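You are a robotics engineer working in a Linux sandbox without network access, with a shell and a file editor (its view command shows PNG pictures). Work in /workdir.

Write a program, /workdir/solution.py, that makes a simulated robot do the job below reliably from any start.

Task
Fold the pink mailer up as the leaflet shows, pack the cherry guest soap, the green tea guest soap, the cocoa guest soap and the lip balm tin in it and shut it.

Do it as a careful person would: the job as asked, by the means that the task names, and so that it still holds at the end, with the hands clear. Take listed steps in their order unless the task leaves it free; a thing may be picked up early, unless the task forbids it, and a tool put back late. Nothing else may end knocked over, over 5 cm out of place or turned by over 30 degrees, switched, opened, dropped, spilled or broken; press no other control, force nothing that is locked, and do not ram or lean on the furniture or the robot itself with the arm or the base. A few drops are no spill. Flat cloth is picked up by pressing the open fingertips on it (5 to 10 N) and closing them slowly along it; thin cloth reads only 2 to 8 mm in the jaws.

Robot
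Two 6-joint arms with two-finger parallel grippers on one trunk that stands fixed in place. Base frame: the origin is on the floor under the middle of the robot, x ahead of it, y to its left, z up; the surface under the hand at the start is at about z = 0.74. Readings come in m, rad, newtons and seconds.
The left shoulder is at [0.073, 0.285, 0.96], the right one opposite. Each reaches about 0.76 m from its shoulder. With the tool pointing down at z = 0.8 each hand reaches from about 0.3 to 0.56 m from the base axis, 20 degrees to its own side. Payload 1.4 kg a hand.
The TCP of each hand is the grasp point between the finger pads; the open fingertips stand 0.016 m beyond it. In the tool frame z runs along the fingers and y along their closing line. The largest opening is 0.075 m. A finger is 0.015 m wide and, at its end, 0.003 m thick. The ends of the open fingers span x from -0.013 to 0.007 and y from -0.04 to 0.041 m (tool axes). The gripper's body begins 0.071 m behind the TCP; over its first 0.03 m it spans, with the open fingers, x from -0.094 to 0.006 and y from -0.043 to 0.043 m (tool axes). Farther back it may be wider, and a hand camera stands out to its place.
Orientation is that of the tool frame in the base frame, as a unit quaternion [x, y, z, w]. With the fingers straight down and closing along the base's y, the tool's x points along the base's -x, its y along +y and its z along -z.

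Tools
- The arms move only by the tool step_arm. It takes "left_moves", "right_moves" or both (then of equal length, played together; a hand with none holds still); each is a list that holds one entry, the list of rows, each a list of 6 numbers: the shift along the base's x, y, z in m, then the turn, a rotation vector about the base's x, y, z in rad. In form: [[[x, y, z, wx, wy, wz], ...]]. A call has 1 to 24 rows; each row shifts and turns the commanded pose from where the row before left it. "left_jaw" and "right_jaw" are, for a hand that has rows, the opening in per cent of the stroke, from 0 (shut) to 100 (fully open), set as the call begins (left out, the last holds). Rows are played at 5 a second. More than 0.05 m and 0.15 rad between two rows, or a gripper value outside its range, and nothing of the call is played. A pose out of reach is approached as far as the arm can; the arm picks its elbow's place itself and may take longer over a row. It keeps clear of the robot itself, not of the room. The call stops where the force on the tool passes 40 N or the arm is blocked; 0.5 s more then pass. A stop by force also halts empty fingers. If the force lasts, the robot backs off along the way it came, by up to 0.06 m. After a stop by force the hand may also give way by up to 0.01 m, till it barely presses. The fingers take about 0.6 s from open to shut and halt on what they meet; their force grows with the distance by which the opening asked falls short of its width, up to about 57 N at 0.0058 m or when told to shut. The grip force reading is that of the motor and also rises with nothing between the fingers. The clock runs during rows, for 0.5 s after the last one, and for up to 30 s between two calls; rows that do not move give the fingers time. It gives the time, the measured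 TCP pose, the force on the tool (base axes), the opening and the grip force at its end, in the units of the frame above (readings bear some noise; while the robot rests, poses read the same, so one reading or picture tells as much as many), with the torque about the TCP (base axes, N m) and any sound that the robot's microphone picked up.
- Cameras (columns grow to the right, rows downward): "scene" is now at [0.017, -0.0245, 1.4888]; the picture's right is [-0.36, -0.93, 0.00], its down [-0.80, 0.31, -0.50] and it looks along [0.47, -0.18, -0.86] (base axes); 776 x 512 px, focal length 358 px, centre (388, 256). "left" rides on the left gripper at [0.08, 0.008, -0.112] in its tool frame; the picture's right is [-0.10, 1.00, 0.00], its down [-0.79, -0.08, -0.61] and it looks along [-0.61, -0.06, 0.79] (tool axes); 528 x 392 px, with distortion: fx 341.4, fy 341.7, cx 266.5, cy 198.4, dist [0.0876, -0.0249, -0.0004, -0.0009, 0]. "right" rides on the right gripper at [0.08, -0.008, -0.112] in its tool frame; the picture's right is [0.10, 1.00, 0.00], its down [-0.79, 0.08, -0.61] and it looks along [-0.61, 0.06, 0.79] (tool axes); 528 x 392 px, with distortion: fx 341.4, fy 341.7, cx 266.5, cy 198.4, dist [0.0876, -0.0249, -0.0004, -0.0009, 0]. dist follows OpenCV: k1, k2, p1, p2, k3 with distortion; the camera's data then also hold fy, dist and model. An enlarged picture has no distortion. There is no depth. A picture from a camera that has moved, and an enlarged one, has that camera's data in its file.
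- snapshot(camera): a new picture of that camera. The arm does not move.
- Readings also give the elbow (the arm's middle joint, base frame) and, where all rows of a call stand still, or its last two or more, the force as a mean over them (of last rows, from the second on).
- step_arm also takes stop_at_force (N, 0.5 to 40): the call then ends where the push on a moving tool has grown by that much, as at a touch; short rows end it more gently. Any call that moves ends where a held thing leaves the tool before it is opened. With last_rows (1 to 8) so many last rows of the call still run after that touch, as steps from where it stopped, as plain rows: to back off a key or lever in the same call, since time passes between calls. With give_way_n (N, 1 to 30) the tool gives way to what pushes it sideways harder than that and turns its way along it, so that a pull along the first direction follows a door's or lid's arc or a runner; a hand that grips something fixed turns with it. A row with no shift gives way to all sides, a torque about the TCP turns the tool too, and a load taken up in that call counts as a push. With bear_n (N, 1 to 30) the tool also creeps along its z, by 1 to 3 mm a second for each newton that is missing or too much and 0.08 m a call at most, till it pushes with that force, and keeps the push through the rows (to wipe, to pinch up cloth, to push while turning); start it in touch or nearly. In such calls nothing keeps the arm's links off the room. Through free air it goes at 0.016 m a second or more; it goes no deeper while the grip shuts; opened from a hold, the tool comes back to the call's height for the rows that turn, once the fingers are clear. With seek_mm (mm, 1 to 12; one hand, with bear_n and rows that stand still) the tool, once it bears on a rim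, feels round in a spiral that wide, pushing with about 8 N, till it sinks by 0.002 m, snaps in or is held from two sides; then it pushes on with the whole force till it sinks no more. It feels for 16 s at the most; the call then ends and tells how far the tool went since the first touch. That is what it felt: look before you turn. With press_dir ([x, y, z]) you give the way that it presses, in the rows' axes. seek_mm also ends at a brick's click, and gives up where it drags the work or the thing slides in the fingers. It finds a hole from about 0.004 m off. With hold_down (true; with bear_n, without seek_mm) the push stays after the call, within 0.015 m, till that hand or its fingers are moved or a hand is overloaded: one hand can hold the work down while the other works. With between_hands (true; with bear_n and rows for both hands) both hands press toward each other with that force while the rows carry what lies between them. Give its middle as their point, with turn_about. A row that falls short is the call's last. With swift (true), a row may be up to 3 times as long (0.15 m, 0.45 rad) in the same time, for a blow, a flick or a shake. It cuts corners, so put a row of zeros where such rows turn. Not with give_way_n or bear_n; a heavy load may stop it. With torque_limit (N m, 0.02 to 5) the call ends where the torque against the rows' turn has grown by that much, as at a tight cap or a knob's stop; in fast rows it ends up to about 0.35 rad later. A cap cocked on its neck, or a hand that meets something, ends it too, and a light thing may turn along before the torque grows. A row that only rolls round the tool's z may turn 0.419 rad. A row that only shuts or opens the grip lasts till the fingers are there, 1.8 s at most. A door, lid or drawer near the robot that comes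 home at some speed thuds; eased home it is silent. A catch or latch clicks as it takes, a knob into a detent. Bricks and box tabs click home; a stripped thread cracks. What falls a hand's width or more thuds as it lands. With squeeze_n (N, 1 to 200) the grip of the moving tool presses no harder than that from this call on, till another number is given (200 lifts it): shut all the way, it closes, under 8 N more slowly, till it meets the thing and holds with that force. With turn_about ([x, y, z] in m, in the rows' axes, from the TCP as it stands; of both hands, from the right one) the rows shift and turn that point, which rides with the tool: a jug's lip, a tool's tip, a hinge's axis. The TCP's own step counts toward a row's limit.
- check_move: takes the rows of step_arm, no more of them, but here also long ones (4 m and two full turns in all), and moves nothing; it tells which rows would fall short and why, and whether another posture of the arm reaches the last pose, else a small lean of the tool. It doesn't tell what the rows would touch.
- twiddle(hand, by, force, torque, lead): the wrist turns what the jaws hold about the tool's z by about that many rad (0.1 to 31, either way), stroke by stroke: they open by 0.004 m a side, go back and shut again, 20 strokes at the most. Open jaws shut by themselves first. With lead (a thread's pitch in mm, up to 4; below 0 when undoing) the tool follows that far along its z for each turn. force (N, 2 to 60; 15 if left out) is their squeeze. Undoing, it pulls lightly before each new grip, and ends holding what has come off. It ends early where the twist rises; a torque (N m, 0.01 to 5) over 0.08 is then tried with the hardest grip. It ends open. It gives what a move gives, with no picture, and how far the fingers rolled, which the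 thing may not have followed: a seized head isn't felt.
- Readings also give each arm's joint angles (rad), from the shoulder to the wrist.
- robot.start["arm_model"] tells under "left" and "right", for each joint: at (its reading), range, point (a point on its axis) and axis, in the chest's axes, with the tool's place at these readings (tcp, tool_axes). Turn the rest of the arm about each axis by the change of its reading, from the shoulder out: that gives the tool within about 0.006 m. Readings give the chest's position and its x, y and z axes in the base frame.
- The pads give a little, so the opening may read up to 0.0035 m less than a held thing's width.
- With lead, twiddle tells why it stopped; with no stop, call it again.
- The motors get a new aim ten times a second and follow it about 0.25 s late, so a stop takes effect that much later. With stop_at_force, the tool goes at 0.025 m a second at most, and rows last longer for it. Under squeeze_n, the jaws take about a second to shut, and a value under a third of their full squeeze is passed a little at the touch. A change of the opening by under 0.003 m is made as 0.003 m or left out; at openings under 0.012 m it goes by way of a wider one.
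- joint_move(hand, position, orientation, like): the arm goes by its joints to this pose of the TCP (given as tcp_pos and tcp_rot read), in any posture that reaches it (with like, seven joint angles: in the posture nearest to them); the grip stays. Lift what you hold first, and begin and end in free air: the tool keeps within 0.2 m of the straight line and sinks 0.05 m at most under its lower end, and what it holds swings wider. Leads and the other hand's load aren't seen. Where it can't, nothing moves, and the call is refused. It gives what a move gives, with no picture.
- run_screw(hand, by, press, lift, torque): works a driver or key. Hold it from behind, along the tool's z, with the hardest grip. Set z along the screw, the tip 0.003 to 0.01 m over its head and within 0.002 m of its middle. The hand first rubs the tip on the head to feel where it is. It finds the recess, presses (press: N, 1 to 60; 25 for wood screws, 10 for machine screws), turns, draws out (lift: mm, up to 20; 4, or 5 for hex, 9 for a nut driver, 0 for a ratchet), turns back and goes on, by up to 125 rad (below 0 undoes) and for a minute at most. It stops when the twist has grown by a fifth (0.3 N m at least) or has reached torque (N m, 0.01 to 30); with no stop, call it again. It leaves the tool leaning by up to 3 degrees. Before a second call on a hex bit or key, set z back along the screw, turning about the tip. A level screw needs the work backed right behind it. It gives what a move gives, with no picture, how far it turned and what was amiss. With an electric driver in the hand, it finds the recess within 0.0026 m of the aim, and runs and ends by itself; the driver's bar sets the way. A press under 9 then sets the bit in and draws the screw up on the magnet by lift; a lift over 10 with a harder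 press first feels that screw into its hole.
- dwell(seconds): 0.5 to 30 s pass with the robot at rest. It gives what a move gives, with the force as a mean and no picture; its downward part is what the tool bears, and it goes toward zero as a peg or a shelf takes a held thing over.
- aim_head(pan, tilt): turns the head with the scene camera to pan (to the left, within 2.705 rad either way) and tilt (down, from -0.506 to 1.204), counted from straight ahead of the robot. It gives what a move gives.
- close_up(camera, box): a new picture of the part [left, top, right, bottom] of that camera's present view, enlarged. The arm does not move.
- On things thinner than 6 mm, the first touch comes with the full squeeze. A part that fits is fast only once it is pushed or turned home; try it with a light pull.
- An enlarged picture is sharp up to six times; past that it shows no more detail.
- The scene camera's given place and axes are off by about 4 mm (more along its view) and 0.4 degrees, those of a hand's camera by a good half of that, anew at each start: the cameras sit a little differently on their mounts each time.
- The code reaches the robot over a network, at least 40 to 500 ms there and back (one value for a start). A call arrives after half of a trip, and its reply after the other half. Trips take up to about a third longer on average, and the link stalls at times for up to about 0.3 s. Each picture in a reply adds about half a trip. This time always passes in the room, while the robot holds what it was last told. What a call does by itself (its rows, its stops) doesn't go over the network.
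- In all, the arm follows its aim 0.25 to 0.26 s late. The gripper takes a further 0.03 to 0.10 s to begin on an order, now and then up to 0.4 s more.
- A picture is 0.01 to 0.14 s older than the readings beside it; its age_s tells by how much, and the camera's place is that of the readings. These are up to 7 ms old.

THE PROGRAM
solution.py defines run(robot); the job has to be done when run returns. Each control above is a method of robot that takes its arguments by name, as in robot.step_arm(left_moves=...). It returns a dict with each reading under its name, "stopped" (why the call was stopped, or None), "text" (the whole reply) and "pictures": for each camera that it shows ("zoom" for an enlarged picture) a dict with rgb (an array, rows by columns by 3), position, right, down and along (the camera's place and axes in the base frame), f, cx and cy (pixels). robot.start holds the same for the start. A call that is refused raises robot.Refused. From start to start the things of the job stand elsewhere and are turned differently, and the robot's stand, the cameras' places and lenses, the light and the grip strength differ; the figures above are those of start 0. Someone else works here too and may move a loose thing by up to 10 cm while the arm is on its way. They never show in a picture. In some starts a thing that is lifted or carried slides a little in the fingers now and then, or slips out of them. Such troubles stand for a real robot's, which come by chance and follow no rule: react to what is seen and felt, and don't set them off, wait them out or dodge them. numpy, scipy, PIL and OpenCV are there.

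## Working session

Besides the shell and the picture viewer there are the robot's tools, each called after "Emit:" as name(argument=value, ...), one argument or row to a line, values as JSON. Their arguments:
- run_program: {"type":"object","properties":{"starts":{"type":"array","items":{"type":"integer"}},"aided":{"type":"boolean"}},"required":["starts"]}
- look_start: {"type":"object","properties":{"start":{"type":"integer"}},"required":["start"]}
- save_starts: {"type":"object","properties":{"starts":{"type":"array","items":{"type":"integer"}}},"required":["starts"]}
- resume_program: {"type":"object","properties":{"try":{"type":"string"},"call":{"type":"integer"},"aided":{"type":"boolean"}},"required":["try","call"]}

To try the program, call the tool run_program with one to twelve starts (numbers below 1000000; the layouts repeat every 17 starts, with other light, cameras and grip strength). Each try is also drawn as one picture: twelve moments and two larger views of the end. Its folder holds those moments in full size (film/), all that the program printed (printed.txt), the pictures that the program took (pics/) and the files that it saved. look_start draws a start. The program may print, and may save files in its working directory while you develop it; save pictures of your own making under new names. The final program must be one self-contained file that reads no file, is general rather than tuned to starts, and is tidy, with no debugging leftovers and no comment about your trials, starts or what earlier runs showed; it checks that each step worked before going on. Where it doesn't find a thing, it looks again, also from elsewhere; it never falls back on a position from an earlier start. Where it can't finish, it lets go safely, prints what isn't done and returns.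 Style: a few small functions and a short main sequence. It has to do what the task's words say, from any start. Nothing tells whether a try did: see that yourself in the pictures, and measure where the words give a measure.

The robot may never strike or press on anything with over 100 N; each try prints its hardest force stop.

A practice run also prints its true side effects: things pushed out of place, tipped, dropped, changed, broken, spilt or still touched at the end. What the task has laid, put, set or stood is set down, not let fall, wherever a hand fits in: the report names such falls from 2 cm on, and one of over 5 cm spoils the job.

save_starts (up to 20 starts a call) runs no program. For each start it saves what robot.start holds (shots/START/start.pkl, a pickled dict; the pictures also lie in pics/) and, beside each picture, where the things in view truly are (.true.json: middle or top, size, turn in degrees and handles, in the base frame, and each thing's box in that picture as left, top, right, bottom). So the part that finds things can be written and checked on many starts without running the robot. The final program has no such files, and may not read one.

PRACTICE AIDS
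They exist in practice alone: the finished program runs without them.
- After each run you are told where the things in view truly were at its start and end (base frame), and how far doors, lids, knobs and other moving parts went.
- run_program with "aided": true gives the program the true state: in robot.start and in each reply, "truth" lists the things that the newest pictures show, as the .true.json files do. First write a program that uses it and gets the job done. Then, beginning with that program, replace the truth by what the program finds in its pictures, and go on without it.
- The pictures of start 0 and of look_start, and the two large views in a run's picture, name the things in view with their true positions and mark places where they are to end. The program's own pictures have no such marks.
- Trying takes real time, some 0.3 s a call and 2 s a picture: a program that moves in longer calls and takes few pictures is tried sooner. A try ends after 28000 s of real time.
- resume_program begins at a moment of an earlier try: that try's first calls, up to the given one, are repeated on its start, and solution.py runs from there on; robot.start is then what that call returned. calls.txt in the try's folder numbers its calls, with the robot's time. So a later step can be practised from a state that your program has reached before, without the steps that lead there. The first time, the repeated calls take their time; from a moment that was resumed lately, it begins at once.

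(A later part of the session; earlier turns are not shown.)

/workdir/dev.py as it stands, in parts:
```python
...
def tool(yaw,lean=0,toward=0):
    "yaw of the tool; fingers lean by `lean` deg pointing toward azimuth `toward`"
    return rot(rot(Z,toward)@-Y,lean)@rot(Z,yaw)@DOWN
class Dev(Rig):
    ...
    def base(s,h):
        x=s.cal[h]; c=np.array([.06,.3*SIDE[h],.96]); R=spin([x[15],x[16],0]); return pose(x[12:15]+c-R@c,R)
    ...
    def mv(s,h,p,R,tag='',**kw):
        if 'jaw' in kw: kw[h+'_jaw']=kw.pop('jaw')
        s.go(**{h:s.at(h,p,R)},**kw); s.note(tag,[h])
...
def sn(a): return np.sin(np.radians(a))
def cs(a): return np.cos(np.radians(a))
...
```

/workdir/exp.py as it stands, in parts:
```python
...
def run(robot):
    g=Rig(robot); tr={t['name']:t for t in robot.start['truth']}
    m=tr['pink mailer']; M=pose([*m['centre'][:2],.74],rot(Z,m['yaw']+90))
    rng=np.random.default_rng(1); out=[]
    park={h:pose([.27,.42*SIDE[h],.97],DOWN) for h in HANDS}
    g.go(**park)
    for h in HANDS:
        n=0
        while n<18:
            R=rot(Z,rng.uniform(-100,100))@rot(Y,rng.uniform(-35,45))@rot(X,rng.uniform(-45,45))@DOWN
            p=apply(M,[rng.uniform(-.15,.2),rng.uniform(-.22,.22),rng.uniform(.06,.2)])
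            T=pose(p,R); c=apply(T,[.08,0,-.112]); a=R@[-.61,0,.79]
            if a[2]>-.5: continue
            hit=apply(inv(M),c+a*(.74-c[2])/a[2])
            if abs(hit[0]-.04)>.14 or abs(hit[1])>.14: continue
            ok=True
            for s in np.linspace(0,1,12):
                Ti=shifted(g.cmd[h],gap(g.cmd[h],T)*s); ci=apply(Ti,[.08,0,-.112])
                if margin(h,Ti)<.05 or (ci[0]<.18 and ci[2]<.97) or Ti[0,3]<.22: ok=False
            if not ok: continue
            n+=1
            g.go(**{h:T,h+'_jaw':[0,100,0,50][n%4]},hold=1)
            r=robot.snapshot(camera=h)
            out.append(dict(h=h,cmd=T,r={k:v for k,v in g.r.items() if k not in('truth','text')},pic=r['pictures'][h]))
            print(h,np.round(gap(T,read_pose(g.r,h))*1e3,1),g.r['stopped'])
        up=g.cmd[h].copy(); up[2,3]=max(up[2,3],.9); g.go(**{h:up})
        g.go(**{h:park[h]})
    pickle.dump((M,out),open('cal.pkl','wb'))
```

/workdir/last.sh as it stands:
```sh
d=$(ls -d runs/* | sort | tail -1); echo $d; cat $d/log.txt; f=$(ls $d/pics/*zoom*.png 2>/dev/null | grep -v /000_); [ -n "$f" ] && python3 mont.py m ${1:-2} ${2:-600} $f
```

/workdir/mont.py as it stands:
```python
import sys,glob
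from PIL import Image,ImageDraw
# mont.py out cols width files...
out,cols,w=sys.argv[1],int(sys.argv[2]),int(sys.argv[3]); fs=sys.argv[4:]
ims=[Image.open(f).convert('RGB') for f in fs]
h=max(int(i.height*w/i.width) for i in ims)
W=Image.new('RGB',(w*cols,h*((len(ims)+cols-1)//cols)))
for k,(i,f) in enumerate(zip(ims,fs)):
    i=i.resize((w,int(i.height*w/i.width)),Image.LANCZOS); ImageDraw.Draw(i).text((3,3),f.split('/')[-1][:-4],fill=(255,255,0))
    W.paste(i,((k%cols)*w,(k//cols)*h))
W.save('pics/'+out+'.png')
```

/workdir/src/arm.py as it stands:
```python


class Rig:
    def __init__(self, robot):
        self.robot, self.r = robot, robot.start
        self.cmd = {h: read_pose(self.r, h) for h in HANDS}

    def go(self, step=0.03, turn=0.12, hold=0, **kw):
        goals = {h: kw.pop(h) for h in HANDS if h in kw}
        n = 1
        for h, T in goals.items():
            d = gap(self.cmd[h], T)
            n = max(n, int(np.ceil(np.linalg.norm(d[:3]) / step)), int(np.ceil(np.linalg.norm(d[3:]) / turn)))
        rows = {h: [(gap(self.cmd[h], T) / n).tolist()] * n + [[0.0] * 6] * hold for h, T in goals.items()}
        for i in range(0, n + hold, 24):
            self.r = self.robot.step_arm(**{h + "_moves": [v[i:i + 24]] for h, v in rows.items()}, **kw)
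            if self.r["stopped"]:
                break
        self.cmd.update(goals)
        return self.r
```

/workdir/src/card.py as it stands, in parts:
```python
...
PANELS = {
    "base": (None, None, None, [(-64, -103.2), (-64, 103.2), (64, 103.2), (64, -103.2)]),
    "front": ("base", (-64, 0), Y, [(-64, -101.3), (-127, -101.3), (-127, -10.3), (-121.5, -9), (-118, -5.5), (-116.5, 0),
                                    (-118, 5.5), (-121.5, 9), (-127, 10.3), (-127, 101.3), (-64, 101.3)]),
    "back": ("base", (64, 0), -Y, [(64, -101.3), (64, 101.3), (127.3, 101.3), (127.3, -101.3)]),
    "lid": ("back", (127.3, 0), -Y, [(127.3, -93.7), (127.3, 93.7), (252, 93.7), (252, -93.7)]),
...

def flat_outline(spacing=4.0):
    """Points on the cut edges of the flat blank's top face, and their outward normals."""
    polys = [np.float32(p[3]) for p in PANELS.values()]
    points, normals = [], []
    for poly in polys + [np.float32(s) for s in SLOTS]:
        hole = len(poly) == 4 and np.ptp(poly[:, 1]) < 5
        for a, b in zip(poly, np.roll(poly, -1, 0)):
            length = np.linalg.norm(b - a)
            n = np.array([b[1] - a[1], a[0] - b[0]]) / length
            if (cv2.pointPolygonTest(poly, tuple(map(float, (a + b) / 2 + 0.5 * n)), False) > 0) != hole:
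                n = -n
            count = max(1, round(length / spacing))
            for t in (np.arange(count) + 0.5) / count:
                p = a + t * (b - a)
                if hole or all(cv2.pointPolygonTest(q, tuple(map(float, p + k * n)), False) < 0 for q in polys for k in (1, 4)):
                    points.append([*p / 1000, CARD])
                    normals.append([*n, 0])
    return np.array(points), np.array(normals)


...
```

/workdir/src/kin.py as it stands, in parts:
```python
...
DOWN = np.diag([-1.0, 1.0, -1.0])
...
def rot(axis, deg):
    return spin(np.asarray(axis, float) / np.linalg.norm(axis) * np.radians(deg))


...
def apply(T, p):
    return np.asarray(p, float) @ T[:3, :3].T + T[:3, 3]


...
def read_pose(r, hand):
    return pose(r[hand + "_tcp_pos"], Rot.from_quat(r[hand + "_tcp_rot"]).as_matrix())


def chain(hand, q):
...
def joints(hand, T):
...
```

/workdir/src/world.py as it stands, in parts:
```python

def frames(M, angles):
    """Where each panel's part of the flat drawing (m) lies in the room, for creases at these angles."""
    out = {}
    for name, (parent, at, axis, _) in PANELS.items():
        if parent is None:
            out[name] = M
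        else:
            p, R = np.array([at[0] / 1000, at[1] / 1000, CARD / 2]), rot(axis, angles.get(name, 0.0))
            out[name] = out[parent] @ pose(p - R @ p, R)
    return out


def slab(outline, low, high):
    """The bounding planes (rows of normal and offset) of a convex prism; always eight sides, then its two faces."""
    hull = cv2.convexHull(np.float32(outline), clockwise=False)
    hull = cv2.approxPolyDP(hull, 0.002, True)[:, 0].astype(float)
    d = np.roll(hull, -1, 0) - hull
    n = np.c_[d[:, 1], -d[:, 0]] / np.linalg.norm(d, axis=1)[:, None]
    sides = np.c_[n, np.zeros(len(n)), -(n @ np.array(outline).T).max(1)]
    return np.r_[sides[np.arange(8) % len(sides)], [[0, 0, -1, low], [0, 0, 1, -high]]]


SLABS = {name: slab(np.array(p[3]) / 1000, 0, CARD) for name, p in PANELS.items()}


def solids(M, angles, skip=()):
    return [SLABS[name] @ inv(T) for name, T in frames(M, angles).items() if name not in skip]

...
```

```bash
cd /workdir; sh last.sh 3 400
```

```text
runs/023_start14
11 tilt1 P[  4.3  -0.3 -26. ] r[  91.5 -111.5   -0.3] w68.5/15 B=3.6 M[0.413, -0.109, 0.742]-109.0,0
12 tilt4 P[  4.3  -0.4 -25.8] r[  90.7 -111.5    1.7] w68.3/14 rbe=0.8 B=6.9
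13 tilt8 P[  4.1  -0.4 -25. ] r[  89.1 -111.5    3.7] w68.1/12 rbe=2.4 B=11
14 tilt12 P[  4.3  -0.7 -25.9] r[  81.  -112.5    4.2] w49.6/0 rbe=0.6 M[0.414, -0.109, 0.742]-109.0,0
15 tilt16 P[  4.7  -1.2 -26.1] r[  70.5 -112.     2.8] w27.4/0 rbe=0.6 M[0.415, -0.11, 0.742]-109.0,0
16 tilt22 P[  5.3  -1.8 -26.9] r[  60.4 -112.5    0.8] w6.7/0 rbe=0.6 M[0.417, -0.111, 0.742]-109.0,0
17 tilt30 P[  5.3  -2.1 -25.8] r[  55.8 -112.7   -0.2] rbe=0.6 M[0.418, -0.112, 0.742]-109.0,0
18 tilt40 P[  4.7  -2.2 -23.8] r[  53.1 -115.8   -1.5] rbe=0.6
19 tilt50 P[  2.9  -1.8 -20.4] r[  52.5 -116.7   -0.7] rbe=0.6
     rbe=0.6 [0.418, -0.112, 0.742] -109.0 0
21 open r[  80.1 -111.3   36.5] w74.7/0 rbe=0.6 M[0.416, -0.112, 0.741]-109.0,0
22 off r[  57.8 -110.7   52.4] w74.7/0 rbe=0.6 M[0.416, -0.112, 0.742]-109.0,0
     rbe=0.6 [0.416, -0.112, 0.742] -109.0 0
```

```bash
cd /workdir; cat > solution.py <<'E'
exec(open('/workdir/dev.py').read())
def run(robot):
    s=g=Dev(robot,14,('022_start14',10)); h='right'
    A=np.array([57,-112,3.]); w=68; tilt=55; N=28; d=X; ax=-Y; R0=tool(90)
    R0=[rot(X,l)@tool(y) for l in range(-30,31,10) for y in (90,-90)][6]
    def at(a,w,dz=0,back=0): Rt=rot(ax,a); return A+Rt@d*w/2-d*back+[0,0,dz],Rt@R0
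    w2=s.r[h+'_width']*1e3
    for i,a in enumerate((-1,3,8,13,20,30,40,50)):
        w2=[65,62,59,56,53,53,53,53][i]; A[0]=125-w2-1.5
        p,R=at(a,w2); q=joints(h,s.at(h,p,R)); T,P,axs=chain(h,q)
        pa=apply(T,[0,0,.016])-s.M[:3,:3]@(rot(ax,a)@d)*w2/2e3
        s.goq(h,q+(np.cross(axs,pa-P)@[0,0,-N]+axs@(s.M[:3,:3]@ax)*.2)/K,f'tilt{a:.0f}',turn=.1,jaw=w2/.75,squeeze_n=200)
    g.look()
    s.mv(h,*at(tilt,w2,3),'open',jaw=100,hold=2); 
    p,R=at(tilt,w2,10); s.mv(h,p-R[:,2]*25,R,'off')
    g.look()
E
```

```text
(no output)
```

Emit:
resume_program(
  try="runs/022_start14",
  call=10,
  aided=true,
)

```text
start 14: the program ran to its end; ended at 25 s after 12 calls; force stops 0; side effects: none; picture: runs/024_start14/film.png
truly, at the start (base frame, m): pink mailer middle [0.412, -0.109, 0.741], turned -109.0 degrees; cherry guest soap middle [0.509, 0.232, 0.757], turned 64.0 degrees; pink mailer inside top [0.416, -0.11, 0.743], turned -109.0 degrees; green tea guest soap middle [0.419, 0.276, 0.757], turned 64.0 degrees; cocoa guest soap middle [0.371, -0.4, 0.757], turned -90.0 degrees; lip balm tin middle [0.471, -0.4, 0.757], turned -90.0 degrees; pink mailer right outer wall middle [0.367, -0.236, 0.741], turned to 0.0 degrees (shut 90.0, open 0.0); pink mailer right wall top middle [0.356, -0.269, 0.741], turned to 0.0 degrees (shut 90.0, open 0.0); pink mailer right inner wall middle [0.344, -0.302, 0.741], turned to 0.0 degrees (shut 90.0, open 0.0); pink mailer right back ear middle [0.458, -0.261, 0.741], turned to 0.0 degrees (shut 90.0, open 0.0); pink mailer right front ear middle [0.28, -0.199, 0.741], turned to -0.0 degrees (shut 90.0, open 0.0); sample board middle [0.421, -0.4, 0.744], turned -90.0 degrees; pink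 mailer back wall middle [0.502, -0.14, 0.741], turned to -0.0 degrees (shut 90.0, open 0.0); pink mailer front wall middle [0.322, -0.077, 0.741], turned to 0.0 degrees (shut 90.0, open 0.0); pink mailer right lid wing middle [0.554, -0.281, 0.741], turned to 0.0 degrees (shut 90.0, open 0.0); pink mailer left front ear middle [0.365, 0.044, 0.741], turned to -0.0 degrees (shut 90.0, open 0.0)
truly, at the end (base frame, m): pink mailer middle [0.408, -0.104, 0.742], turned -110.0 degrees; cherry guest soap middle [0.509, 0.232, 0.757], turned 64.0 degrees; pink mailer inside top [0.412, -0.106, 0.743], turned -110.0 degrees; green tea guest soap middle [0.419, 0.276, 0.757], turned 64.0 degrees; cocoa guest soap middle [0.371, -0.4, 0.757], turned -90.0 degrees; lip balm tin middle [0.471, -0.4, 0.757], turned -90.0 degrees; pink mailer right back ear middle [0.453, -0.258, 0.742], turned to 0.0 degrees (shut 90.0, open 0.0); pink mailer right outer wall middle [0.362, -0.231, 0.742], turned to -0.0 degrees (shut 90.0, open 0.0); pink mailer right wall top middle [0.35, -0.264, 0.742], turned to 0.1 degrees (shut 90.0, open 0.0); pink mailer right inner wall middle [0.338, -0.296, 0.742], turned to -0.0 degrees (shut 90.0, open 0.0); pink mailer back wall middle [0.498, -0.137, 0.742], turned to -0.0 degrees (shut 90.0, open 0.0); pink mailer right lid wing middle [0.548, -0.278, 0.742], turned to 0.5 degrees (shut 90.0, open 0.0); pink mailer right front ear middle [0.276, -0.193, 0.742], turned to 0.1 degrees (shut 90.0, open 0.0); sample board middle [0.421, -0.4, 0.744], turned -90.0 degrees; pink mailer lid middle [0.586, -0.169, 0.742], turned to -0.0 degrees (shut 90.0, open 0.0); pink mailer front wall middle [0.319, -0.072, 0.742], turned to 0.0 degrees (shut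 90.0, open 0.0)
truly, parts that move: pink mailer right outer wall turns from 90 (shut) to 0 (open) degrees: 0 at the start, 0 to 0 on the way, -0 at the end; pink mailer right wall top turns from 90 (shut) to 0 (open) degrees: 0 at the start, 0 to 0.1 on the way, 0.1 at the end; pink mailer right inner wall turns from 90 (shut) to 0 (open) degrees: 0 at the start, 0 to 0 on the way, -0 at the end; pink mailer right back ear turns from 90 (shut) to 0 (open) degrees: 0 at the start, 0 to 4.6 on the way, 0 at the end; pink mailer right front ear turns from 90 (shut) to 0 (open) degrees: -0 at the start, -0 to 0.1 on the way, 0.1 at the end; pink mailer back wall turns from 90 (shut) to 0 (open) degrees: -0 at the start, -0 to 10.1 on the way, -0 at the end; pink mailer front wall turns from 90 (shut) to 0 (open) degrees: 0 at the start, 0 to 0.1 on the way, 0 at the end; pink mailer right lid wing turns from 90 (shut) to 0 (open) degrees: 0 at the start, 0 to 0.5 on the way, 0.5 at the end
```

```bash
cd /workdir; sh last.sh 3 400
```

```text
runs/024_start14
11 tilt-1 P[  4.1  -0.2 -25.8] r[  92.2 -111.8   -1.2] w68.3/18 B=1.5 M[0.413, -0.109, 0.742]-109.0,0
12 tilt3 P[  4.   -0.4 -26.3] r[  93.5 -110.7    0.9] w64.2/12 B=5.2 M[0.412, -0.109, 0.742]-109.0,0
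13 tilt8 P[  3.7  -0.4 -25.8] r[  92.  -112.4    2.6] w61.1/11 rbe=1.3 B=10.1 M[0.412, -0.108, 0.742]-109.0,0
14 tilt13 P[  3.3  -0.1 -25.4] r[  93.6 -115.     4.7] w55.6/0 rbe=1.3 B=0.6 M[0.411, -0.107, 0.742]-109.0,0
15 tilt20 P[  2.5   0.  -24.5] r[  89.4 -116.2    6.4] w52.0/0 rbe=1.5 M[0.411, -0.108, 0.742]-109.0,0
16 tilt30 P[  2.3   0.1 -24.2] r[  86.6 -117.4   10.4] w51.7/0 rbe=2.9
17 tilt40 P[  1.7   0.  -24.1] r[  81.4 -119.2   11.9] w51.4/0 rbe=4.1
18 tilt50 P[  0.9   0.2 -23.2] r[  78.4 -120.5   14.5] w51.2/0 rbe=4.6
     rbe=4.6 [0.411, -0.108, 0.742] -109.0 0
20 open r[  89.5 -113.9   35.4] w74.8/0  M[0.41, -0.106, 0.742]-109.0,0
21 off r[  70.8 -112.    46.3] w75.0/0  M[0.408, -0.104, 0.742]-110.0,0
      [0.408, -0.104, 0.742] -110.0 0
```

```bash
cd /workdir
cat > solution.py <<'E'
exec(open('/workdir/dev.py').read())
def run(robot):
    g=Dev(robot,14,('016_start14',19))
    g.mv('right',(-120,-80,90),tool(90,15,20),jaw=0,squeeze_n=200)
    P=(25,20)
    c=[rot(Z,y)@rot(Y,l)@DOWN for y in range(0,360,15) for l in range(-50,51,10)]
    H=g.pick('left',[((*P,3),{})],lambda R:R[:,2,2]*-2,.075,cands=c)
    g.hold('left',P,H,N=25,jaw=100)
    R=g.pick('right',[((-20,-90,3),{})],lambda R:R[:,2,2]*-8)
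    g.hold('right',(-20,-90),R,N=8)
    q=g.q('right')
    for f in (2,3,4,5,6,7,8,10): g.press('right',[0,f,-8],f'f{f}',q=q,hold=2)
    g.mv('right',(-20,-80,50),R)
    R=tool(90,15,20)
    g.mv('right',(-140,-40,50),R)
    g.mv('right',(-140,-40,12),R); g.servo('right',(-135,-40,5),R,n=2)
    for a in (15,25,35,45,55,65,80,95,105,115):
        e=np.array([-64-63*cs(a)-3,-40,1.5+63*sn(a)])+R[:,2]*13 if a<75 else np.array([-64-50*cs(a)-3.5*sn(a),-40,1.5+50*sn(a)-3.5*cs(a)])
        F=np.array([cs(a),0,-sn(a)])*max(0,5-a/15)+np.array([sn(a),0,cs(a)])*(4.5 if a>15 else 0)
        g.ff('right',e,R,F,f'a{a} {e} {F}')
    g.look()
    g.mv('right',(-100,-40,60),R);g.mv('right',(-120,-50,100),R)
    g.look()
E
```

```text
(no output)
```

Emit:
resume_program(
  try="runs/016_start14",
  call=19,
  aided=true,
)

```text
start 14: the program crashed; ended at 24 s after 2 calls; force stops 0; side effects: none; picture: runs/025_start14/film.png
truly, at the start (base frame, m): pink mailer middle [0.412, -0.109, 0.741], turned -109.0 degrees; cherry guest soap middle [0.509, 0.232, 0.757], turned 64.0 degrees; pink mailer inside top [0.416, -0.11, 0.743], turned -109.0 degrees; green tea guest soap middle [0.419, 0.276, 0.757], turned 64.0 degrees; cocoa guest soap middle [0.371, -0.4, 0.757], turned -90.0 degrees; lip balm tin middle [0.471, -0.4, 0.757], turned -90.0 degrees; pink mailer right outer wall middle [0.367, -0.236, 0.741], turned to 0.0 degrees (shut 90.0, open 0.0); pink mailer right wall top middle [0.356, -0.269, 0.741], turned to 0.0 degrees (shut 90.0, open 0.0); pink mailer right inner wall middle [0.344, -0.302, 0.741], turned to 0.0 degrees (shut 90.0, open 0.0); pink mailer right back ear middle [0.458, -0.261, 0.741], turned to 0.0 degrees (shut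 90.0, open 0.0); pink mailer right front ear middle [0.28, -0.199, 0.741], turned to -0.0 degrees (shut 90.0, open 0.0); sample board middle [0.421, -0.4, 0.744], turned -90.0 degrees; pink mailer back wall middle [0.502, -0.14, 0.741], turned to -0.0 degrees (shut 90.0, open 0.0); pink mailer front wall middle [0.322, -0.077, 0.741], turned to 0.0 degrees (shut 90.0, open 0.0); pink mailer right lid wing middle [0.554, -0.281, 0.741], turned to 0.0 degrees (shut 90.0, open 0.0); pink mailer left front ear middle [0.365, 0.044, 0.741], turned to -0.0 degrees (shut 90.0, open 0.0)
truly, at the end (base frame, m): pink mailer middle [0.412, -0.109, 0.742], turned -109.0 degrees; cherry guest soap middle [0.509, 0.232, 0.757], turned 64.0 degrees; pink mailer inside top [0.416, -0.111, 0.743], turned -109.0 degrees; green tea guest soap middle [0.419, 0.276, 0.757], turned 64.0 degrees; cocoa guest soap middle [0.371, -0.4, 0.757], turned -90.0 degrees; lip balm tin middle [0.471, -0.4, 0.757], turned -90.0 degrees; pink mailer right front ear middle [0.281, -0.2, 0.749], turned to 0.0 degrees (shut 90.0, open 0.0); pink mailer front wall middle [0.323, -0.078, 0.749], turned to 14.7 degrees (shut 90.0, open 0.0); pink mailer right outer wall middle [0.367, -0.237, 0.742], turned to 0.0 degrees (shut 90.0, open 0.0); pink mailer right wall top middle [0.356, -0.269, 0.742], turned to -0.0 degrees (shut 90.0, open 0.0); pink mailer right inner wall middle [0.344, -0.302, 0.742], turned to -0.0 degrees (shut 90.0, open 0.0); pink mailer left front ear middle [0.367, 0.043, 0.749], turned to 0.1 degrees (shut 90.0, open 0.0); pink mailer right back ear middle [0.458, -0.262, 0.742], turned to 0.0 degrees (shut 90.0, open 0.0); pink mailer back wall middle [0.502, -0.141, 0.742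], turned to -0.0 degrees (shut 90.0, open 0.0); pink mailer left outer wall middle [0.457, 0.018, 0.742], turned to 0.0 degrees (shut 90.0, open 0.0); pink mailer left wall top middle [0.468, 0.051, 0.742], turned to 0.0 degrees (shut 90.0, open 0.0)
truly, parts that move: pink mailer right outer wall turns from 90 (shut) to 0 (open) degrees: 0 at the start, 0 to 0 on the way, 0 at the end; pink mailer right wall top turns from 90 (shut) to 0 (open) degrees: 0 at the start, 0 to 0 on the way, -0 at the end; pink mailer right inner wall turns from 90 (shut) to 0 (open) degrees: 0 at the start, 0 to 0 on the way, -0 at the end; pink mailer right back ear turns from 90 (shut) to 0 (open) degrees: 0 at the start, 0 to 0 on the way, 0 at the end; pink mailer right front ear turns from 90 (shut) to 0 (open) degrees: -0 at the start, -0 to -0 on the way, 0 at the end; pink mailer back wall turns from 90 (shut) to 0 (open) degrees: -0 at the start, -0 to -0 on the way, -0 at the end; pink mailer front wall turns from 90 (shut) to 0 (open) degrees: 0 at the start, 0 to 14.7 on the way, 14.7 at the end; pink mailer right lid wing turns from 90 (shut) to 0 (open) degrees: 0 at the start, 0 to 0 on the way, 0 at the end
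Traceback (most recent call last):
  File "solution.py", line 8, in run
    g.hold('left',P,H,N=25,jaw=100)
    ~~~~~~^^^^^^^^^^^^^^^^^^^^^^^^^
  File "<string>", line 92, in _hold
  File "<string>", line 58, in mv
  File "<string>", line 55, in note
Exception: out of reach
```

```bash
cd /workdir; sh last.sh 3 400
```

```text
runs/025_start14
20  r[-121.2  -79.8   87.4] F=14.7 M[0.412, -0.109, 0.742]-109.0,0
   pick left 211 [ 31.2 187.4  46.   43.   47. ]
21  l[-157.   104.1  221.2] w75.0/0 F=14.7 [left hand out of reach, approached as far as the arm can: row 4 (row 4: the arm would meet the other arm; short by 0.021 m and 0.122 rad)]
```

```bash
cd /workdir; mkdir -p old; cp -r src dev.py old/; rm src/*; cat > src/a_math.py <<'E'
import numpy as np
import cv2
from scipy.spatial.transform import Rotation

X, Y, Z = np.eye(3)
SIDE = {"left": 1, "right": -1}
OTHER = {"left": "right", "right": "left"}
TABLE = 740.0


def spin(v):
    return cv2.Rodrigues(np.asarray(v, float))[0]


def rot(axis, degrees):
    return spin(np.asarray(axis, float) / np.linalg.norm(axis) * np.radians(degrees))


def turns(axis, angle):
    """Rotation matrices about a coordinate axis, for an array of angles in rad."""
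    R = np.zeros(np.shape(angle) + (3, 3))
    i, j = (axis + 1) % 3, (axis + 2) % 3
    R[..., axis, axis] = 1
    R[..., i, i] = R[..., j, j] = np.cos(angle)
    R[..., j, i] = np.sin(angle)
    R[..., i, j] = -R[..., j, i]
    return R


def pose(p, R=np.eye(3)):
    T = np.zeros(np.broadcast_shapes(np.shape(p)[:-1], np.shape(R)[:-2]) + (4, 4))
    T[..., :3, :3], T[..., :3, 3], T[..., 3, 3] = R, p, 1
    return T


def inv(T):
    return pose(-T[:3, :3].T @ T[:3, 3], T[:3, :3].T)


def apply(T, p):
    return np.asarray(p, float) @ T[:3, :3].T + T[:3, 3]


def about(point, R):
    """The turn R about a point."""
    return pose(point - R @ np.asarray(point, float), R)


def gap(A, B):
    """The shift and the rotation vector that lead from one pose to another."""
    return np.r_[B[:3, 3] - A[:3, 3], Rotation.from_matrix(B[:3, :3] @ A[:3, :3].T).as_rotvec()]


def norm(v):
    return np.linalg.norm(v, axis=-1)
E
cat > src/b_arm.py <<'E'


# The arms. The working point of a hand is the middle between its fingertips.
DOWN = np.diag([-1.0, 1.0, -1.0])
UPPER, FORE, CRANK, WRIST = 263.93, 245.0, 60.06, 74.73
TIP, TCP = np.array([44.0, 0.0, 181.56]), pose([0, 0, -16.0])
LOW = np.array([-2.583, -1.536, 0.5, -1.536, -1.536, -2.059])
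HIGH = np.array([3.019, 2.059, 3.054, 1.536, 1.536, 2.059])
STIFFNESS = np.array([80, 80, 80, 10, 10, 10]) * 1000.0
FRICTION = np.radians([0.3, 0.8, 0.5, 0.5, 0.4, 0.3])
SHELF = np.array([[-1000, -520, 840], [190, 520, 895]])

# Spheres that cover an arm: link (6 hand, 3 wrist, 2 forearm), x, y, z, radius, and whether it rides on a finger.
# Those with a y have a twin on the other side.
BALLS = [(6, 0, 1, -5, 5, 1), (6, -1, 2, -15, 7, 1), (6, -4, 2, -26, 9, 1), (6, -17, 2, -26, 6, 1), (6, -3, 3, -42, 9, 1),
         (6, -16, 3, -42, 9, 1), (6, -30, 3, -40, 7, 1), (6, -4, 6, -60, 11, 1), (6, -24, 6, -60, 11, 1),
         (6, -46, 6, -58, 10, 1), (6, -6, 10, -80, 13, 1), (6, -35, 10, -78, 13, 1), (6, -62, 10, -76, 13, 1),
         (6, -85, 12, -79, 13, 1), (6, -10, 30, -100, 15, 0), (6, -44, 30, -100, 15, 0), (6, -82, 30, -101, 15, 0),
         (6, -10, 0, -100, 15, 0), (6, -84, 0, -111, 20, 0), (6, -44, 0, -134, 31, 0), (6, -45, 0, -177, 33, 0),
         (6, 84, 0, -137, 20, 0), (6, 45, 0, -140, 10, 0), (6, 10, 0, -140, 10, 0),
         (3, -73, 0, 78, 30, 0), (3, -71, 0, 51, 30, 0), (3, -5, 0, 4, 49, 0),
         (2, -60, 0, 195, 38, 0), (2, -60, 0, 135, 37, 0), (2, -60, 0, 75, 40, 0)]
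BALLS = np.array(BALLS + [(k, x, -y, z, r, -f) for k, x, y, z, r, f in BALLS if y], float)
RADII = BALLS[:, 4]
AT_TIP = (BALLS[:, 0] == 6) & (BALLS[:, 3] > -30)


def shoulder(hand):
    return np.array([60.0, 300.0 * SIDE[hand], 960.0])


def chain(hand, q):
    """The frames of the six joints and of the fingertips, for an array of joint angles."""
    s = SIDE[hand]
    steps = ((shoulder(hand), 2, -s), (20 * X, 1, 1), (UPPER * Z, 1, 1), ([-CRANK, 0, FORE], 1, 1),
             (WRIST * Z, 0, -s), (0 * Z, 2, -s))
    frames = [np.eye(4)]
    for k, (link, axis, sign) in enumerate(steps):
        frames.append(frames[-1] @ pose(link, turns(axis, sign * q[..., k])))
    return frames[1:] + [frames[-1] @ pose(TIP)]


def joints(hand, T):
    """The joint angles for an array of fingertip poses; out of reach, the elbow's angle falls under its range."""
    s, R = SIDE[hand], T[..., :3, :3]
    w = T[..., :3, 3] - R @ TIP - shoulder(hand)
    yaw = np.arctan2(w[..., 1], w[..., 0])
    R = turns(2, -yaw) @ R
    pitch = np.arctan2(R[..., 0, 2], R[..., 2, 2]) % (2 * np.pi)
    R = turns(1, -pitch) @ R
    r, z = norm(w[..., :2]) - 20 - WRIST * np.sin(pitch), w[..., 2] - WRIST * np.cos(pitch)
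    fore = np.hypot(FORE, CRANK)
    c = (r * r + z * z - UPPER ** 2 - fore ** 2) / (2 * UPPER * fore)
    bend = np.arccos(np.clip(c, -1, 1))
    q2 = np.arctan2(r, z) - np.arctan2(fore * np.sin(bend), UPPER + fore * np.cos(bend))
    q3 = bend + np.arctan2(CRANK, FORE) - np.maximum(c - 1, 0) * 10
    return np.stack([-s * yaw, q2, q3, pitch - q2 - q3, -s * np.arctan2(-R[..., 1, 2], R[..., 2, 2]),
                     -s * np.arctan2(-R[..., 0, 1], R[..., 0, 0])], -1)


def jacobian(hand, q, point=(0, 0, 0)):
    """How a point of the hand shifts (three columns) and the hand turns (three more) with each joint."""
    frames, s = chain(hand, q), SIDE[hand]
    axes = np.array([F[:3, :3] @ a for F, a in zip(frames, (-s * Z, Y, Y, Y, -s * X, -s * Z))])
    return np.c_[np.cross(axes, apply(frames[6], point) - np.array(frames)[:6, :3, 3]), axes]


def spheres(hand, q, opening):
    frames, local = chain(hand, q), BALLS[:, 1:4] + np.outer(BALLS[:, 5], Y) * opening / 2
    centres = np.zeros(q.shape[:-1] + (len(BALLS), 3), np.float32)
    for k in (2, 3, 6):
        on = BALLS[:, 0] == k
        centres[..., on, :] = local[on] @ np.swapaxes(frames[k][..., :3, :3], -1, -2) + frames[k][..., None, :3, 3]
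    return centres


def shelf_gap(centres):
    return (norm(np.maximum(0, np.maximum(SHELF[0] - centres, centres - SHELF[1]))) - RADII).min(-1)


def arm_gap(a, b):
    d = (a * a).sum(-1)[..., :, None] + (b * b).sum(-1)[..., None, :] - 2 * a @ np.swapaxes(b, -1, -2)
    return (np.sqrt(np.maximum(d, 0)) - RADII[:, None] - RADII).min((-1, -2))


class Arm:
    """One arm: its joints as read and as commanded, and the errors between what is read and what is true."""

    def __init__(self, hand, reply):
        self.hand, self.errors = hand, np.zeros(17)
        self.read(reply)
        self.aim = self.q

    def read(self, reply):
        R = Rotation.from_quat(reply[self.hand + "_tcp_rot"]).as_matrix()
        self.tcp = pose(np.array(reply[self.hand + "_tcp_pos"]) * 1000, R)
        self.q = joints(self.hand, self.tcp @ inv(TCP))
        self.opening = max(reply[self.hand + "_width"] * 1000, 0)

    def stand(self, errors=None):
        e = self.errors if errors is None else errors
        return pose(e[12:15]) @ about(shoulder(self.hand), spin([e[15], e[16], 0]))

    def tip(self, q=None, errors=None):
        e = self.errors if errors is None else errors
        return self.stand(e) @ chain(self.hand, (self.q if q is None else q) + e[:6])[6]

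    def solve(self, T):
        return joints(self.hand, inv(self.stand()) @ T) - self.errors[:6]

    def balls(self, q, opening):
        return apply(self.stand(), spheres(self.hand, q + self.errors[:6], opening))

    def leaning(self, q, force, point=(0, 0, 0), torque=(0, 0, 0)):
        """The command that makes the soft joints rest at q while the hand pushes with this force."""
        return q + jacobian(self.hand, q, point) @ np.r_[force, torque] / STIFFNESS

    def push(self):
        """The force with which the fingertips push, from how far the joints trail their command."""
        J = jacobian(self.hand, self.q)[:, :3]
        return np.linalg.lstsq(J / (STIFFNESS * FRICTION)[:, None], (self.aim - self.q) / FRICTION, rcond=None)[0]
E
python3 - <<'E'
s=open('/workdir/old/src/card.py').read()
a=s.index('EAR = '); b=s.index('def flat_outline')
open('/workdir/src/c_card.py','w').write('''

# The mailer as a flat drawing: x toward the lid, y to the left, from the middle of its floor.
# A panel is given by its parent, a point on its crease, the axis about which it folds up, and its outline.
CARD = 3.0
'''+s[a:b]+'''def frames(M, angles):
    """Where each panel's part of the flat drawing lies, with the floor at M and the creases at these angles."""
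    out = {}
    for name, (parent, at, axis, _) in PANELS.items():
        out[name] = out[parent] @ about([*at, CARD / 2], rot(axis, angles.get(name, 0.0))) if parent else M
    return out


def prism(outline, low, high):
    """The bounding planes (rows of normal and offset) of a convex prism: always eight sides, then its two faces."""
    hull = cv2.approxPolyDP(cv2.convexHull(np.float32(outline), clockwise=False), 2.0, True)[:, 0].astype(float)
    d = np.roll(hull, -1, 0) - hull
    n = np.c_[d[:, 1], -d[:, 0]] / norm(d)[:, None]
    sides = np.c_[n, np.zeros(len(n)), -(n @ np.array(outline).T).max(1)]
    return np.r_[sides[np.arange(8) % len(sides)], [[0, 0, -1, low], [0, 0, 1, -high]]]


PRISMS = {name: prism(panel[3], 0, CARD) for name, panel in PANELS.items()}


def solid_gap(centres, radii, planes):
    """The least distance between the spheres and the prisms."""
    planes = np.float32(planes).transpose(1, 0, 2)
    d = planes[..., :3] @ np.float32(centres).reshape(-1, 3).T + planes[..., 3:]
    d = np.hypot(np.maximum(d[:8].max(0), 0), np.maximum(d[8:].max(0), 0)).min(0)
    return (d.reshape(centres.shape[:-1]) - radii).min(-1)
''')
E
cat > src/e_rig.py <<'E'


class Trouble(Exception):
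    pass


def tool(yaw, lean=0, toward=0):
    """Fingers down, turned by yaw, then leaned to point toward that azimuth (degrees)."""
    return rot(rot(Z, toward) @ -Y, lean) @ rot(Z, yaw) @ DOWN


ANY_WAY = np.array([tool(yaw, lean, toward) for lean in range(0, 91, 10) for toward in range(0, 360 if lean else 1, 20)
                    for yaw in range(0, 360, 15)])
MARGINS = np.array([6, 10, 8, 6, 12])


class Rig:
    """The robot with what is known of its surroundings, and the ways to move among them."""

    def __init__(self, robot):
        self.robot, self.reply = robot, robot.start
        self.arms = {hand: Arm(hand, robot.start) for hand in SIDE}
        self.M, self.angles, self.clutter = None, {}, {}
        self.random = np.random.default_rng(0)

    def solids(self, angles={}, skip=()):
        parts = frames(self.M, {**self.angles, **angles}) if self.M is not None else {}
        return [PRISMS[name] @ inv(T) for name, T in parts.items() if name not in skip] + \
               [planes for name, planes in self.clutter.items() if name not in skip]

    def room(self, hand, q, opening, angles={}, skip=(), other=True, touching=True):
        """For joint angles: the slack to the joints' ends (degrees) and the gaps to shelf, table, things and other arm."""
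        arm, mate = self.arms[hand], self.arms[OTHER[hand]]
        read, true = spheres(hand, q, opening), arm.balls(q, opening)
        use = ~AT_TIP if touching else RADII > 0
        gaps = [np.degrees(np.minimum(q - LOW, HIGH - q).min(-1)), np.minimum(shelf_gap(read), shelf_gap(true) + 5),
                (true[..., 2] - RADII)[..., use].min(-1) - TABLE, np.full(q.shape[:-1], 99.0), np.full(q.shape[:-1], 99.0)]
        if solids := self.solids(angles, skip):
            gaps[3] = solid_gap(true[..., use, :], RADII[use], solids)
        if other:
            gaps[4] = np.minimum(arm_gap(read, spheres(mate.hand, mate.aim, mate.opening)),
                                 arm_gap(true, mate.balls(mate.q, mate.opening)) + 5)
        return np.stack(gaps, -1)

    def play(self, paths, step=30.0, turn=0.12, rest=0, **options):
        """Leads each given hand through its list of joint angles; returns whether all went as told."""
        rows = {}
        for hand, path in paths.items():
            arm, poses = self.arms[hand], []
            for a, b in zip([arm.aim] + list(path), path):
                fine = chain(hand, np.linspace(a, b, 9))[6] @ TCP
                d = np.array([gap(A, B) for A, B in zip(fine, fine[1:])])
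                count = int(8 * max(norm(d[:, :3]).max() / step, norm(d[:, 3:]).max() / turn)) + 1
                poses += list(chain(hand, np.linspace(a, b, count + 1)[1:])[6] @ TCP)
            poses = [chain(hand, arm.aim)[6] @ TCP] + poses
            rows[hand] = [(gap(A, B) * [0.001, 0.001, 0.001, 1, 1, 1]).tolist() for A, B in zip(poses, poses[1:])]
            arm.aim = path[-1]
        count = max(map(len, rows.values())) + rest
        for i in range(0, count, 24):
            moves = {hand + "_moves": [(r + [[0.0] * 6] * count)[i:min(i + 24, count)]] for hand, r in rows.items()}
            self.reply = self.robot.step_arm(**moves, **options)
            for arm in self.arms.values():
                arm.read(self.reply)
            if self.reply["stopped"] or any("out of reach" in key for key in self.reply):
                for hand in paths:
                    self.arms[hand].aim = self.arms[hand].q
                return False
        return True

    def go(self, hand, *path, jaw=None, **options):
        if jaw is not None:
            options[hand + "_jaw"] = float(np.clip(jaw / 0.75, 0, 100))
        return self.play({hand: path or [self.arms[hand].aim]}, **options)

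    def route(self, hand, goal, opening, skip=()):
        """A clear way through joint space, by growing a tree from either end and then cutting corners."""
        start = self.arms[hand].aim
        ends = self.room(hand, np.array([start, goal]), opening, skip=skip, touching=False)
        weights = np.array([4, 4, 3, 2, 2, 1])

        def clear(a, b):
            q = np.linspace(a, b, int(norm((b - a) * weights) / 0.1) + 2)
            need = MARGINS * [1, 1.5, 3, 3, 2]
            for end, at in zip(ends, (start, goal)):
                need = np.minimum(need, end - 1 + 12 * norm((q - at) * weights)[:, None])
            return (self.room(hand, q, opening, skip=skip, touching=False) >= need).all()

        trees, way = [[[start]], [[goal]]], [start, goal] if clear(start, goal) else None
        for k in range(600):
            if way:
                break
            mine, theirs = trees[k % 2], trees[1 - k % 2]
            to = np.clip(start + self.random.random() * (goal - start) + self.random.normal(0, 0.2 + k / 600, 6), LOW, HIGH)
            branch = min(mine, key=lambda b: norm((b[-1] - to) * weights))
            to = branch[-1] + (to - branch[-1]) * min(1, self.random.uniform(0.3, 1.5) / norm((to - branch[-1]) * weights))
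            if clear(branch[-1], to):
                mine.append(branch + [to])
                near = min(theirs, key=lambda b: norm((b[-1] - to) * weights))
                if clear(to, near[-1]):
                    way = (mine[-1] + near[::-1])[::1 - 2 * (k % 2)]
        if not way:
            return None
        short = [0]
        while short[-1] < len(way) - 1:
            i = short[-1]
            short.append(next(j for j in range(len(way) - 1, i, -1) if j == i + 1 or clear(way[i], way[j])))
        return [way[i] for i in short[1:]]

    def travel(self, hand, goal, jaw=None, skip=()):
        opening = self.arms[hand].opening
        way = self.route(hand, goal, opening if jaw is None else max(jaw, opening), skip)
        if way is None or not self.go(hand, *way, jaw=jaw):
            raise Trouble(f"the {hand} hand finds no clear way")
E
cat > dev.py <<'E'
import glob,pickle,os,copy,time
for _f in sorted(glob.glob('/workdir/src/*.py')): exec(compile(open(_f).read(),_f,'exec'))
np.set_printoptions(precision=1,suppress=True,linewidth=200)
NM={'F':'front','B':'back','LID':'lid','T':'tuck','lo':'left outer','lt':'left top','li':'left inner','ro':'right outer','rt':'right top','ri':'right inner','lfe':'left front ear','rfe':'right front ear','lbe':'left back ear','rbe':'right back ear','lw':'left wing','rw':'right wing'}
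SN={v:k for k,v in NM.items()}
def tname(n):
    n=n[12:].replace(' wall','').replace('lid wing','wing'); return 'tuck' if 'tuck' in n else n
def sn(a): return np.sin(np.radians(a))
def cs(a): return np.cos(np.radians(a))
def long(a): return {NM.get(k,k):v for k,v in a.items()}
class Spy:
    def __init__(s,robot,n): s.robot,s.n,s.start,s.Refused=robot,n,robot.start,robot.Refused
    def __getattr__(s,k):
        def f(**kw):
            s.n+=1
            return getattr(s.robot,k)(**kw)
        return f
class Dev(Rig):
    def __init__(s,robot,start,resume=None):
        Rig.__init__(s,Spy(robot,resume[1] if resume else 0)); s.log=open('log.txt','w'); s.states={}; s.last=None
        cal=pickle.load(open(f'/workdir/cal_{start}.pkl','rb'))
        for h in SIDE: e=cal[h][:17].copy(); e[12:15]*=1e3; s.arms[h].errors=e
        if resume:
            st=pickle.load(open(f'/workdir/runs/{resume[0]}/states.pkl','rb')); s.states={k:v for k,v in st.items() if k<=resume[1]}
            s.arms,s.M,s.cam,s.angles,s.clutter=copy.deepcopy(s.states[max(s.states)])
        else: s.cam={k:v for k,v in robot.start['pictures']['scene'].items() if k!='rgb'}
        s.truth(robot.start)
    def truth(s,r):
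        s.seen={}
        for t in r.get('truth') or []:
            if t['name']=='pink mailer': s.M=pose([*np.array(t['centre'][:2])*1e3,740],rot(Z,t['yaw']+90)); s.mt=(t['centre'],t['yaw'],t['tilt'])
            elif 'now' in t: s.seen[tname(t['name'])]=t['now']
            elif 'board' in t['name']: s.clutter[t['name']]=prism([(-40,-100),(40,-100),(40,100),(-40,100)],0,26)@inv(pose([*np.array(t['centre'][:2])*1e3,740],rot(Z,t['yaw'])))
        s.changed={k:v for k,v in s.seen.items() if abs(v-s.angles.get(k,0))>.4}
        s.angles.update(s.changed)
    def at(s,h): return (inv(s.M)@s.arms[h].tip())[:3,3]
    def note(s,tag='',hands=()):
        o=f"{s.robot.n} {tag} "+' '.join(f"{h[0]}{s.at(h)} P{s.arms[h].push()@s.M[:3,:3]}"+(f" w{s.arms[h].opening:.1f}/{s.reply[h+'_finger_force']:.0f}" if s.arms[h].opening>1 else '') for h in hands)
        o+=' '+' '.join(f'{SN.get(k,k)}={v:g}' for k,v in s.changed.items())
        if s.last!=getattr(s,'mt',None): o+=f' M{s.mt}'; s.last=s.mt
        if hands:
            if s.reply['stopped']: o+=f" STOP {s.reply['stopped'][:110]}"
            for k,v in s.reply.items():
                if 'sound' in k or 'micro' in k or 'reach' in k or 'heard' in k: o+=f' [{k}: {v}]'
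        print(o,file=s.log,flush=True)
        s.states[s.robot.n]=copy.deepcopy((s.arms,s.M,s.cam,s.angles,s.clutter)); pickle.dump(s.states,open('states.pkl','wb'))
    def play(s,paths,tag='',**kw):
        ok=Rig.play(s,paths,**kw); s.truth(s.reply); s.note(tag,list(paths))
        if any('out of reach' in k for k in s.reply): raise Exception('reach')
        return ok
    def q(s,h,p,R): return s.arms[h].solve(s.M@pose(p,R))
    def mv(s,h,p,R,tag='',F=(0,0,0),**kw):
        return s.go(h,s.arms[h].leaning(s.q(h,p,R),s.M[:3,:3]@F),tag=tag,**kw)
    def fly(s,h,p,R,jaw=None): s.travel(h,s.q(h,p,R),jaw)
    def press(s,h,F,tag='press',q=None,**kw):
        a=s.arms[h]; s.go(h,a.leaning(a.q if q is None else q,s.M[:3,:3]@F),tag=tag,**kw)
    def servo(s,h,p,R,tag='',n=1,cap=12,**kw):
        a=s.arms[h]
        for i in range(n):
            s.go(h,s.q(h,p,R)+(a.aim-a.q)*(1 if i else .9),tag=tag,**kw)
            if norm(a.push())>cap: return False
            if norm(s.at(h)-p)<1.5: break
        return True
    def hold(s,h,p,R,N=20,jaw=0,up=30):
        s.fly(h,(*p,up),R,jaw); s.mv(h,(*p,6),R); s.mv(h,(*p,0),R,F=[0,0,-5]); s.press(h,[0,0,-N])
    def look(s,p=(0,0,30),half=130):
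        c=s.cam; q=(apply(s.M,p)-np.array(c['position'])*1e3)@np.array([c['right'],c['down'],c['along']]).T; x,y=q[:2]/q[2]*c['f']+[c['cx'],c['cy']]; k=half/q[2]*c['f']
        s.truth(s.robot.close_up(camera='scene',box=[int(max(x-1.5*k,0)),int(max(y-k,0)),int(min(x+1.5*k,776)),int(min(y+k,512))])); s.note('look')
    def snap(s,c='scene'): s.truth(s.robot.snapshot(camera=c)); s.note('snap')
    def pt(s,name,p,**kw): return apply(frames(np.eye(4),{**s.angles,**long(kw)})[NM.get(name,name)],p)
    def pick(s,h,keys,pref=None,opening=0,other=True,skip=(),cands=None):
        "keys: (tip, angles[, turn])"
        R=ANY_WAY if cands is None else np.array(cands)
        sc=np.zeros(len(R)) if pref is None else pref(R)
        idx=np.nonzero(sc>-50)[0]; m=np.full((len(idx),5),999.)
        for k in keys:
            P=k[0](R[idx]) if callable(k[0]) else k[0]
            m=np.minimum(m,s.room(h,s.q(h,P,(k[2] if len(k)>2 else np.eye(3))@R[idx]),opening,long(k[1]),[NM.get(k,k) for k in skip],other))
        v=np.minimum(m/[12,25,15,12,30],1).min(1)*10+sc[idx]+np.minimum(m/[30,50,30,30,60],1).sum(1)*.3
        i=v.argmax(); B=R[idx[i]]
        print('   pick',h,f'lean {np.degrees(np.arccos(-B[2,2])):.0f} toward {np.degrees(np.arctan2(B[1,2],B[0,2])):.0f} x-az {np.degrees(np.arctan2(B[1,0],B[0,0])):.0f}',m[i],file=s.log,flush=True)
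        return B
    def pinch(s,h,A,d,R0,tilt,w=63,N=22,S=12,look=False,slide=8):
        "A: tip place of inner finger (2d), d: unit direction toward the edge"
        d=np.array([*d,0.]); ax=np.cross(d,Z); A=np.array([*A,3.]); arm=s.arms[h]
        def at(a,w,dz=0): Rt=rot(ax,a); return A+Rt@d*w/2+[0,0,dz],Rt@R0
        s.fly(h,*at(-2.5,w,30),jaw=75); s.servo(h,*at(-2.5,w,10),n=3)
        s.mv(h,*at(-2.5,w,0),F=[0,0,-6]); s.mv(h,*at(-2.5,w,0),F=[0,0,-N])
        s.go(h,jaw=w-slide,rest=3,squeeze_n=200); s.go(h,jaw=0,rest=4,squeeze_n=S)
        w2=arm.opening; A=A+d*(w-w2-2); side=np.sign(R0[:,1]@d)
        for a in np.linspace(0,tilt,4)[1:]:
            s.go(h,arm.leaning(s.q(h,*at(a,w2+2)),[0,0,-N],[0,-side*w2/2,0],s.M[:3,:3]@ax*150),tag=f'tilt{a:.0f}',turn=.1)
        if look: s.look(at(0,w)[0],90)
        s.mv(h,*at(tilt,w2,3),'open',jaw=75,rest=2); 
        p,R=at(tilt,w2,10); s.mv(h,p-R[:,2]*25,R,'off')
TWO=[rot(Z,y)@rot(Y,l)@DOWN for y in range(0,360,15) for l in range(-50,51,10)]
E
cat > solution.py <<'E'
exec(open('/workdir/dev.py').read())
def run(robot):
    g=Dev(robot,14)
    g.pinch('right',(-62,-40),(-1,0),tool(90),38,w=65)
    R=tool(90,15,20)
    g.fly('right',(-140,-80,60),R,jaw=0)
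    P=(25,20)
    H=g.pick('left',[((*P,3),{})],lambda R:R[:,2,2]*-2,75,cands=TWO)
    g.hold('left',P,H,N=25,jaw=75)
    R2=g.pick('right',[((-20,-90,3),{})],lambda R:R[:,2,2]*-8)
    g.hold('right',(-20,-90),R2,N=8)
    q=g.arms['right'].q
    for f in (2,3,4,5,6,7,8,10): g.press('right',[0,f,-8],f'f{f}',q=q,rest=2)
    g.press('right',[0,0,3])
    g.fly('right',(-140,-40,30),R)
    g.mv('right',(-140,-40,12),R); g.servo('right',(-135,-40,5),R,n=2)
    for a in (15,25,35,45,55,65,80,95,105,115):
        e=np.array([-64-63*cs(a)-3,-40,1.5+63*sn(a)])+R[:,2]*13 if a<75 else np.array([-64-50*cs(a)-3.5*sn(a),-40,1.5+50*sn(a)-3.5*cs(a)])
        F=np.array([cs(a),0,-sn(a)])*max(0,5-a/15)+np.array([sn(a),0,cs(a)])*(4.5 if a>15 else 0)
        g.mv('right',e,R,f'a{a} {e} {F}',F=F)
    g.look()
    g.mv('right',(-100,-40,60),R);g.mv('right',(-120,-50,100),R)
    g.look()
E
```

```text
(no output)
```

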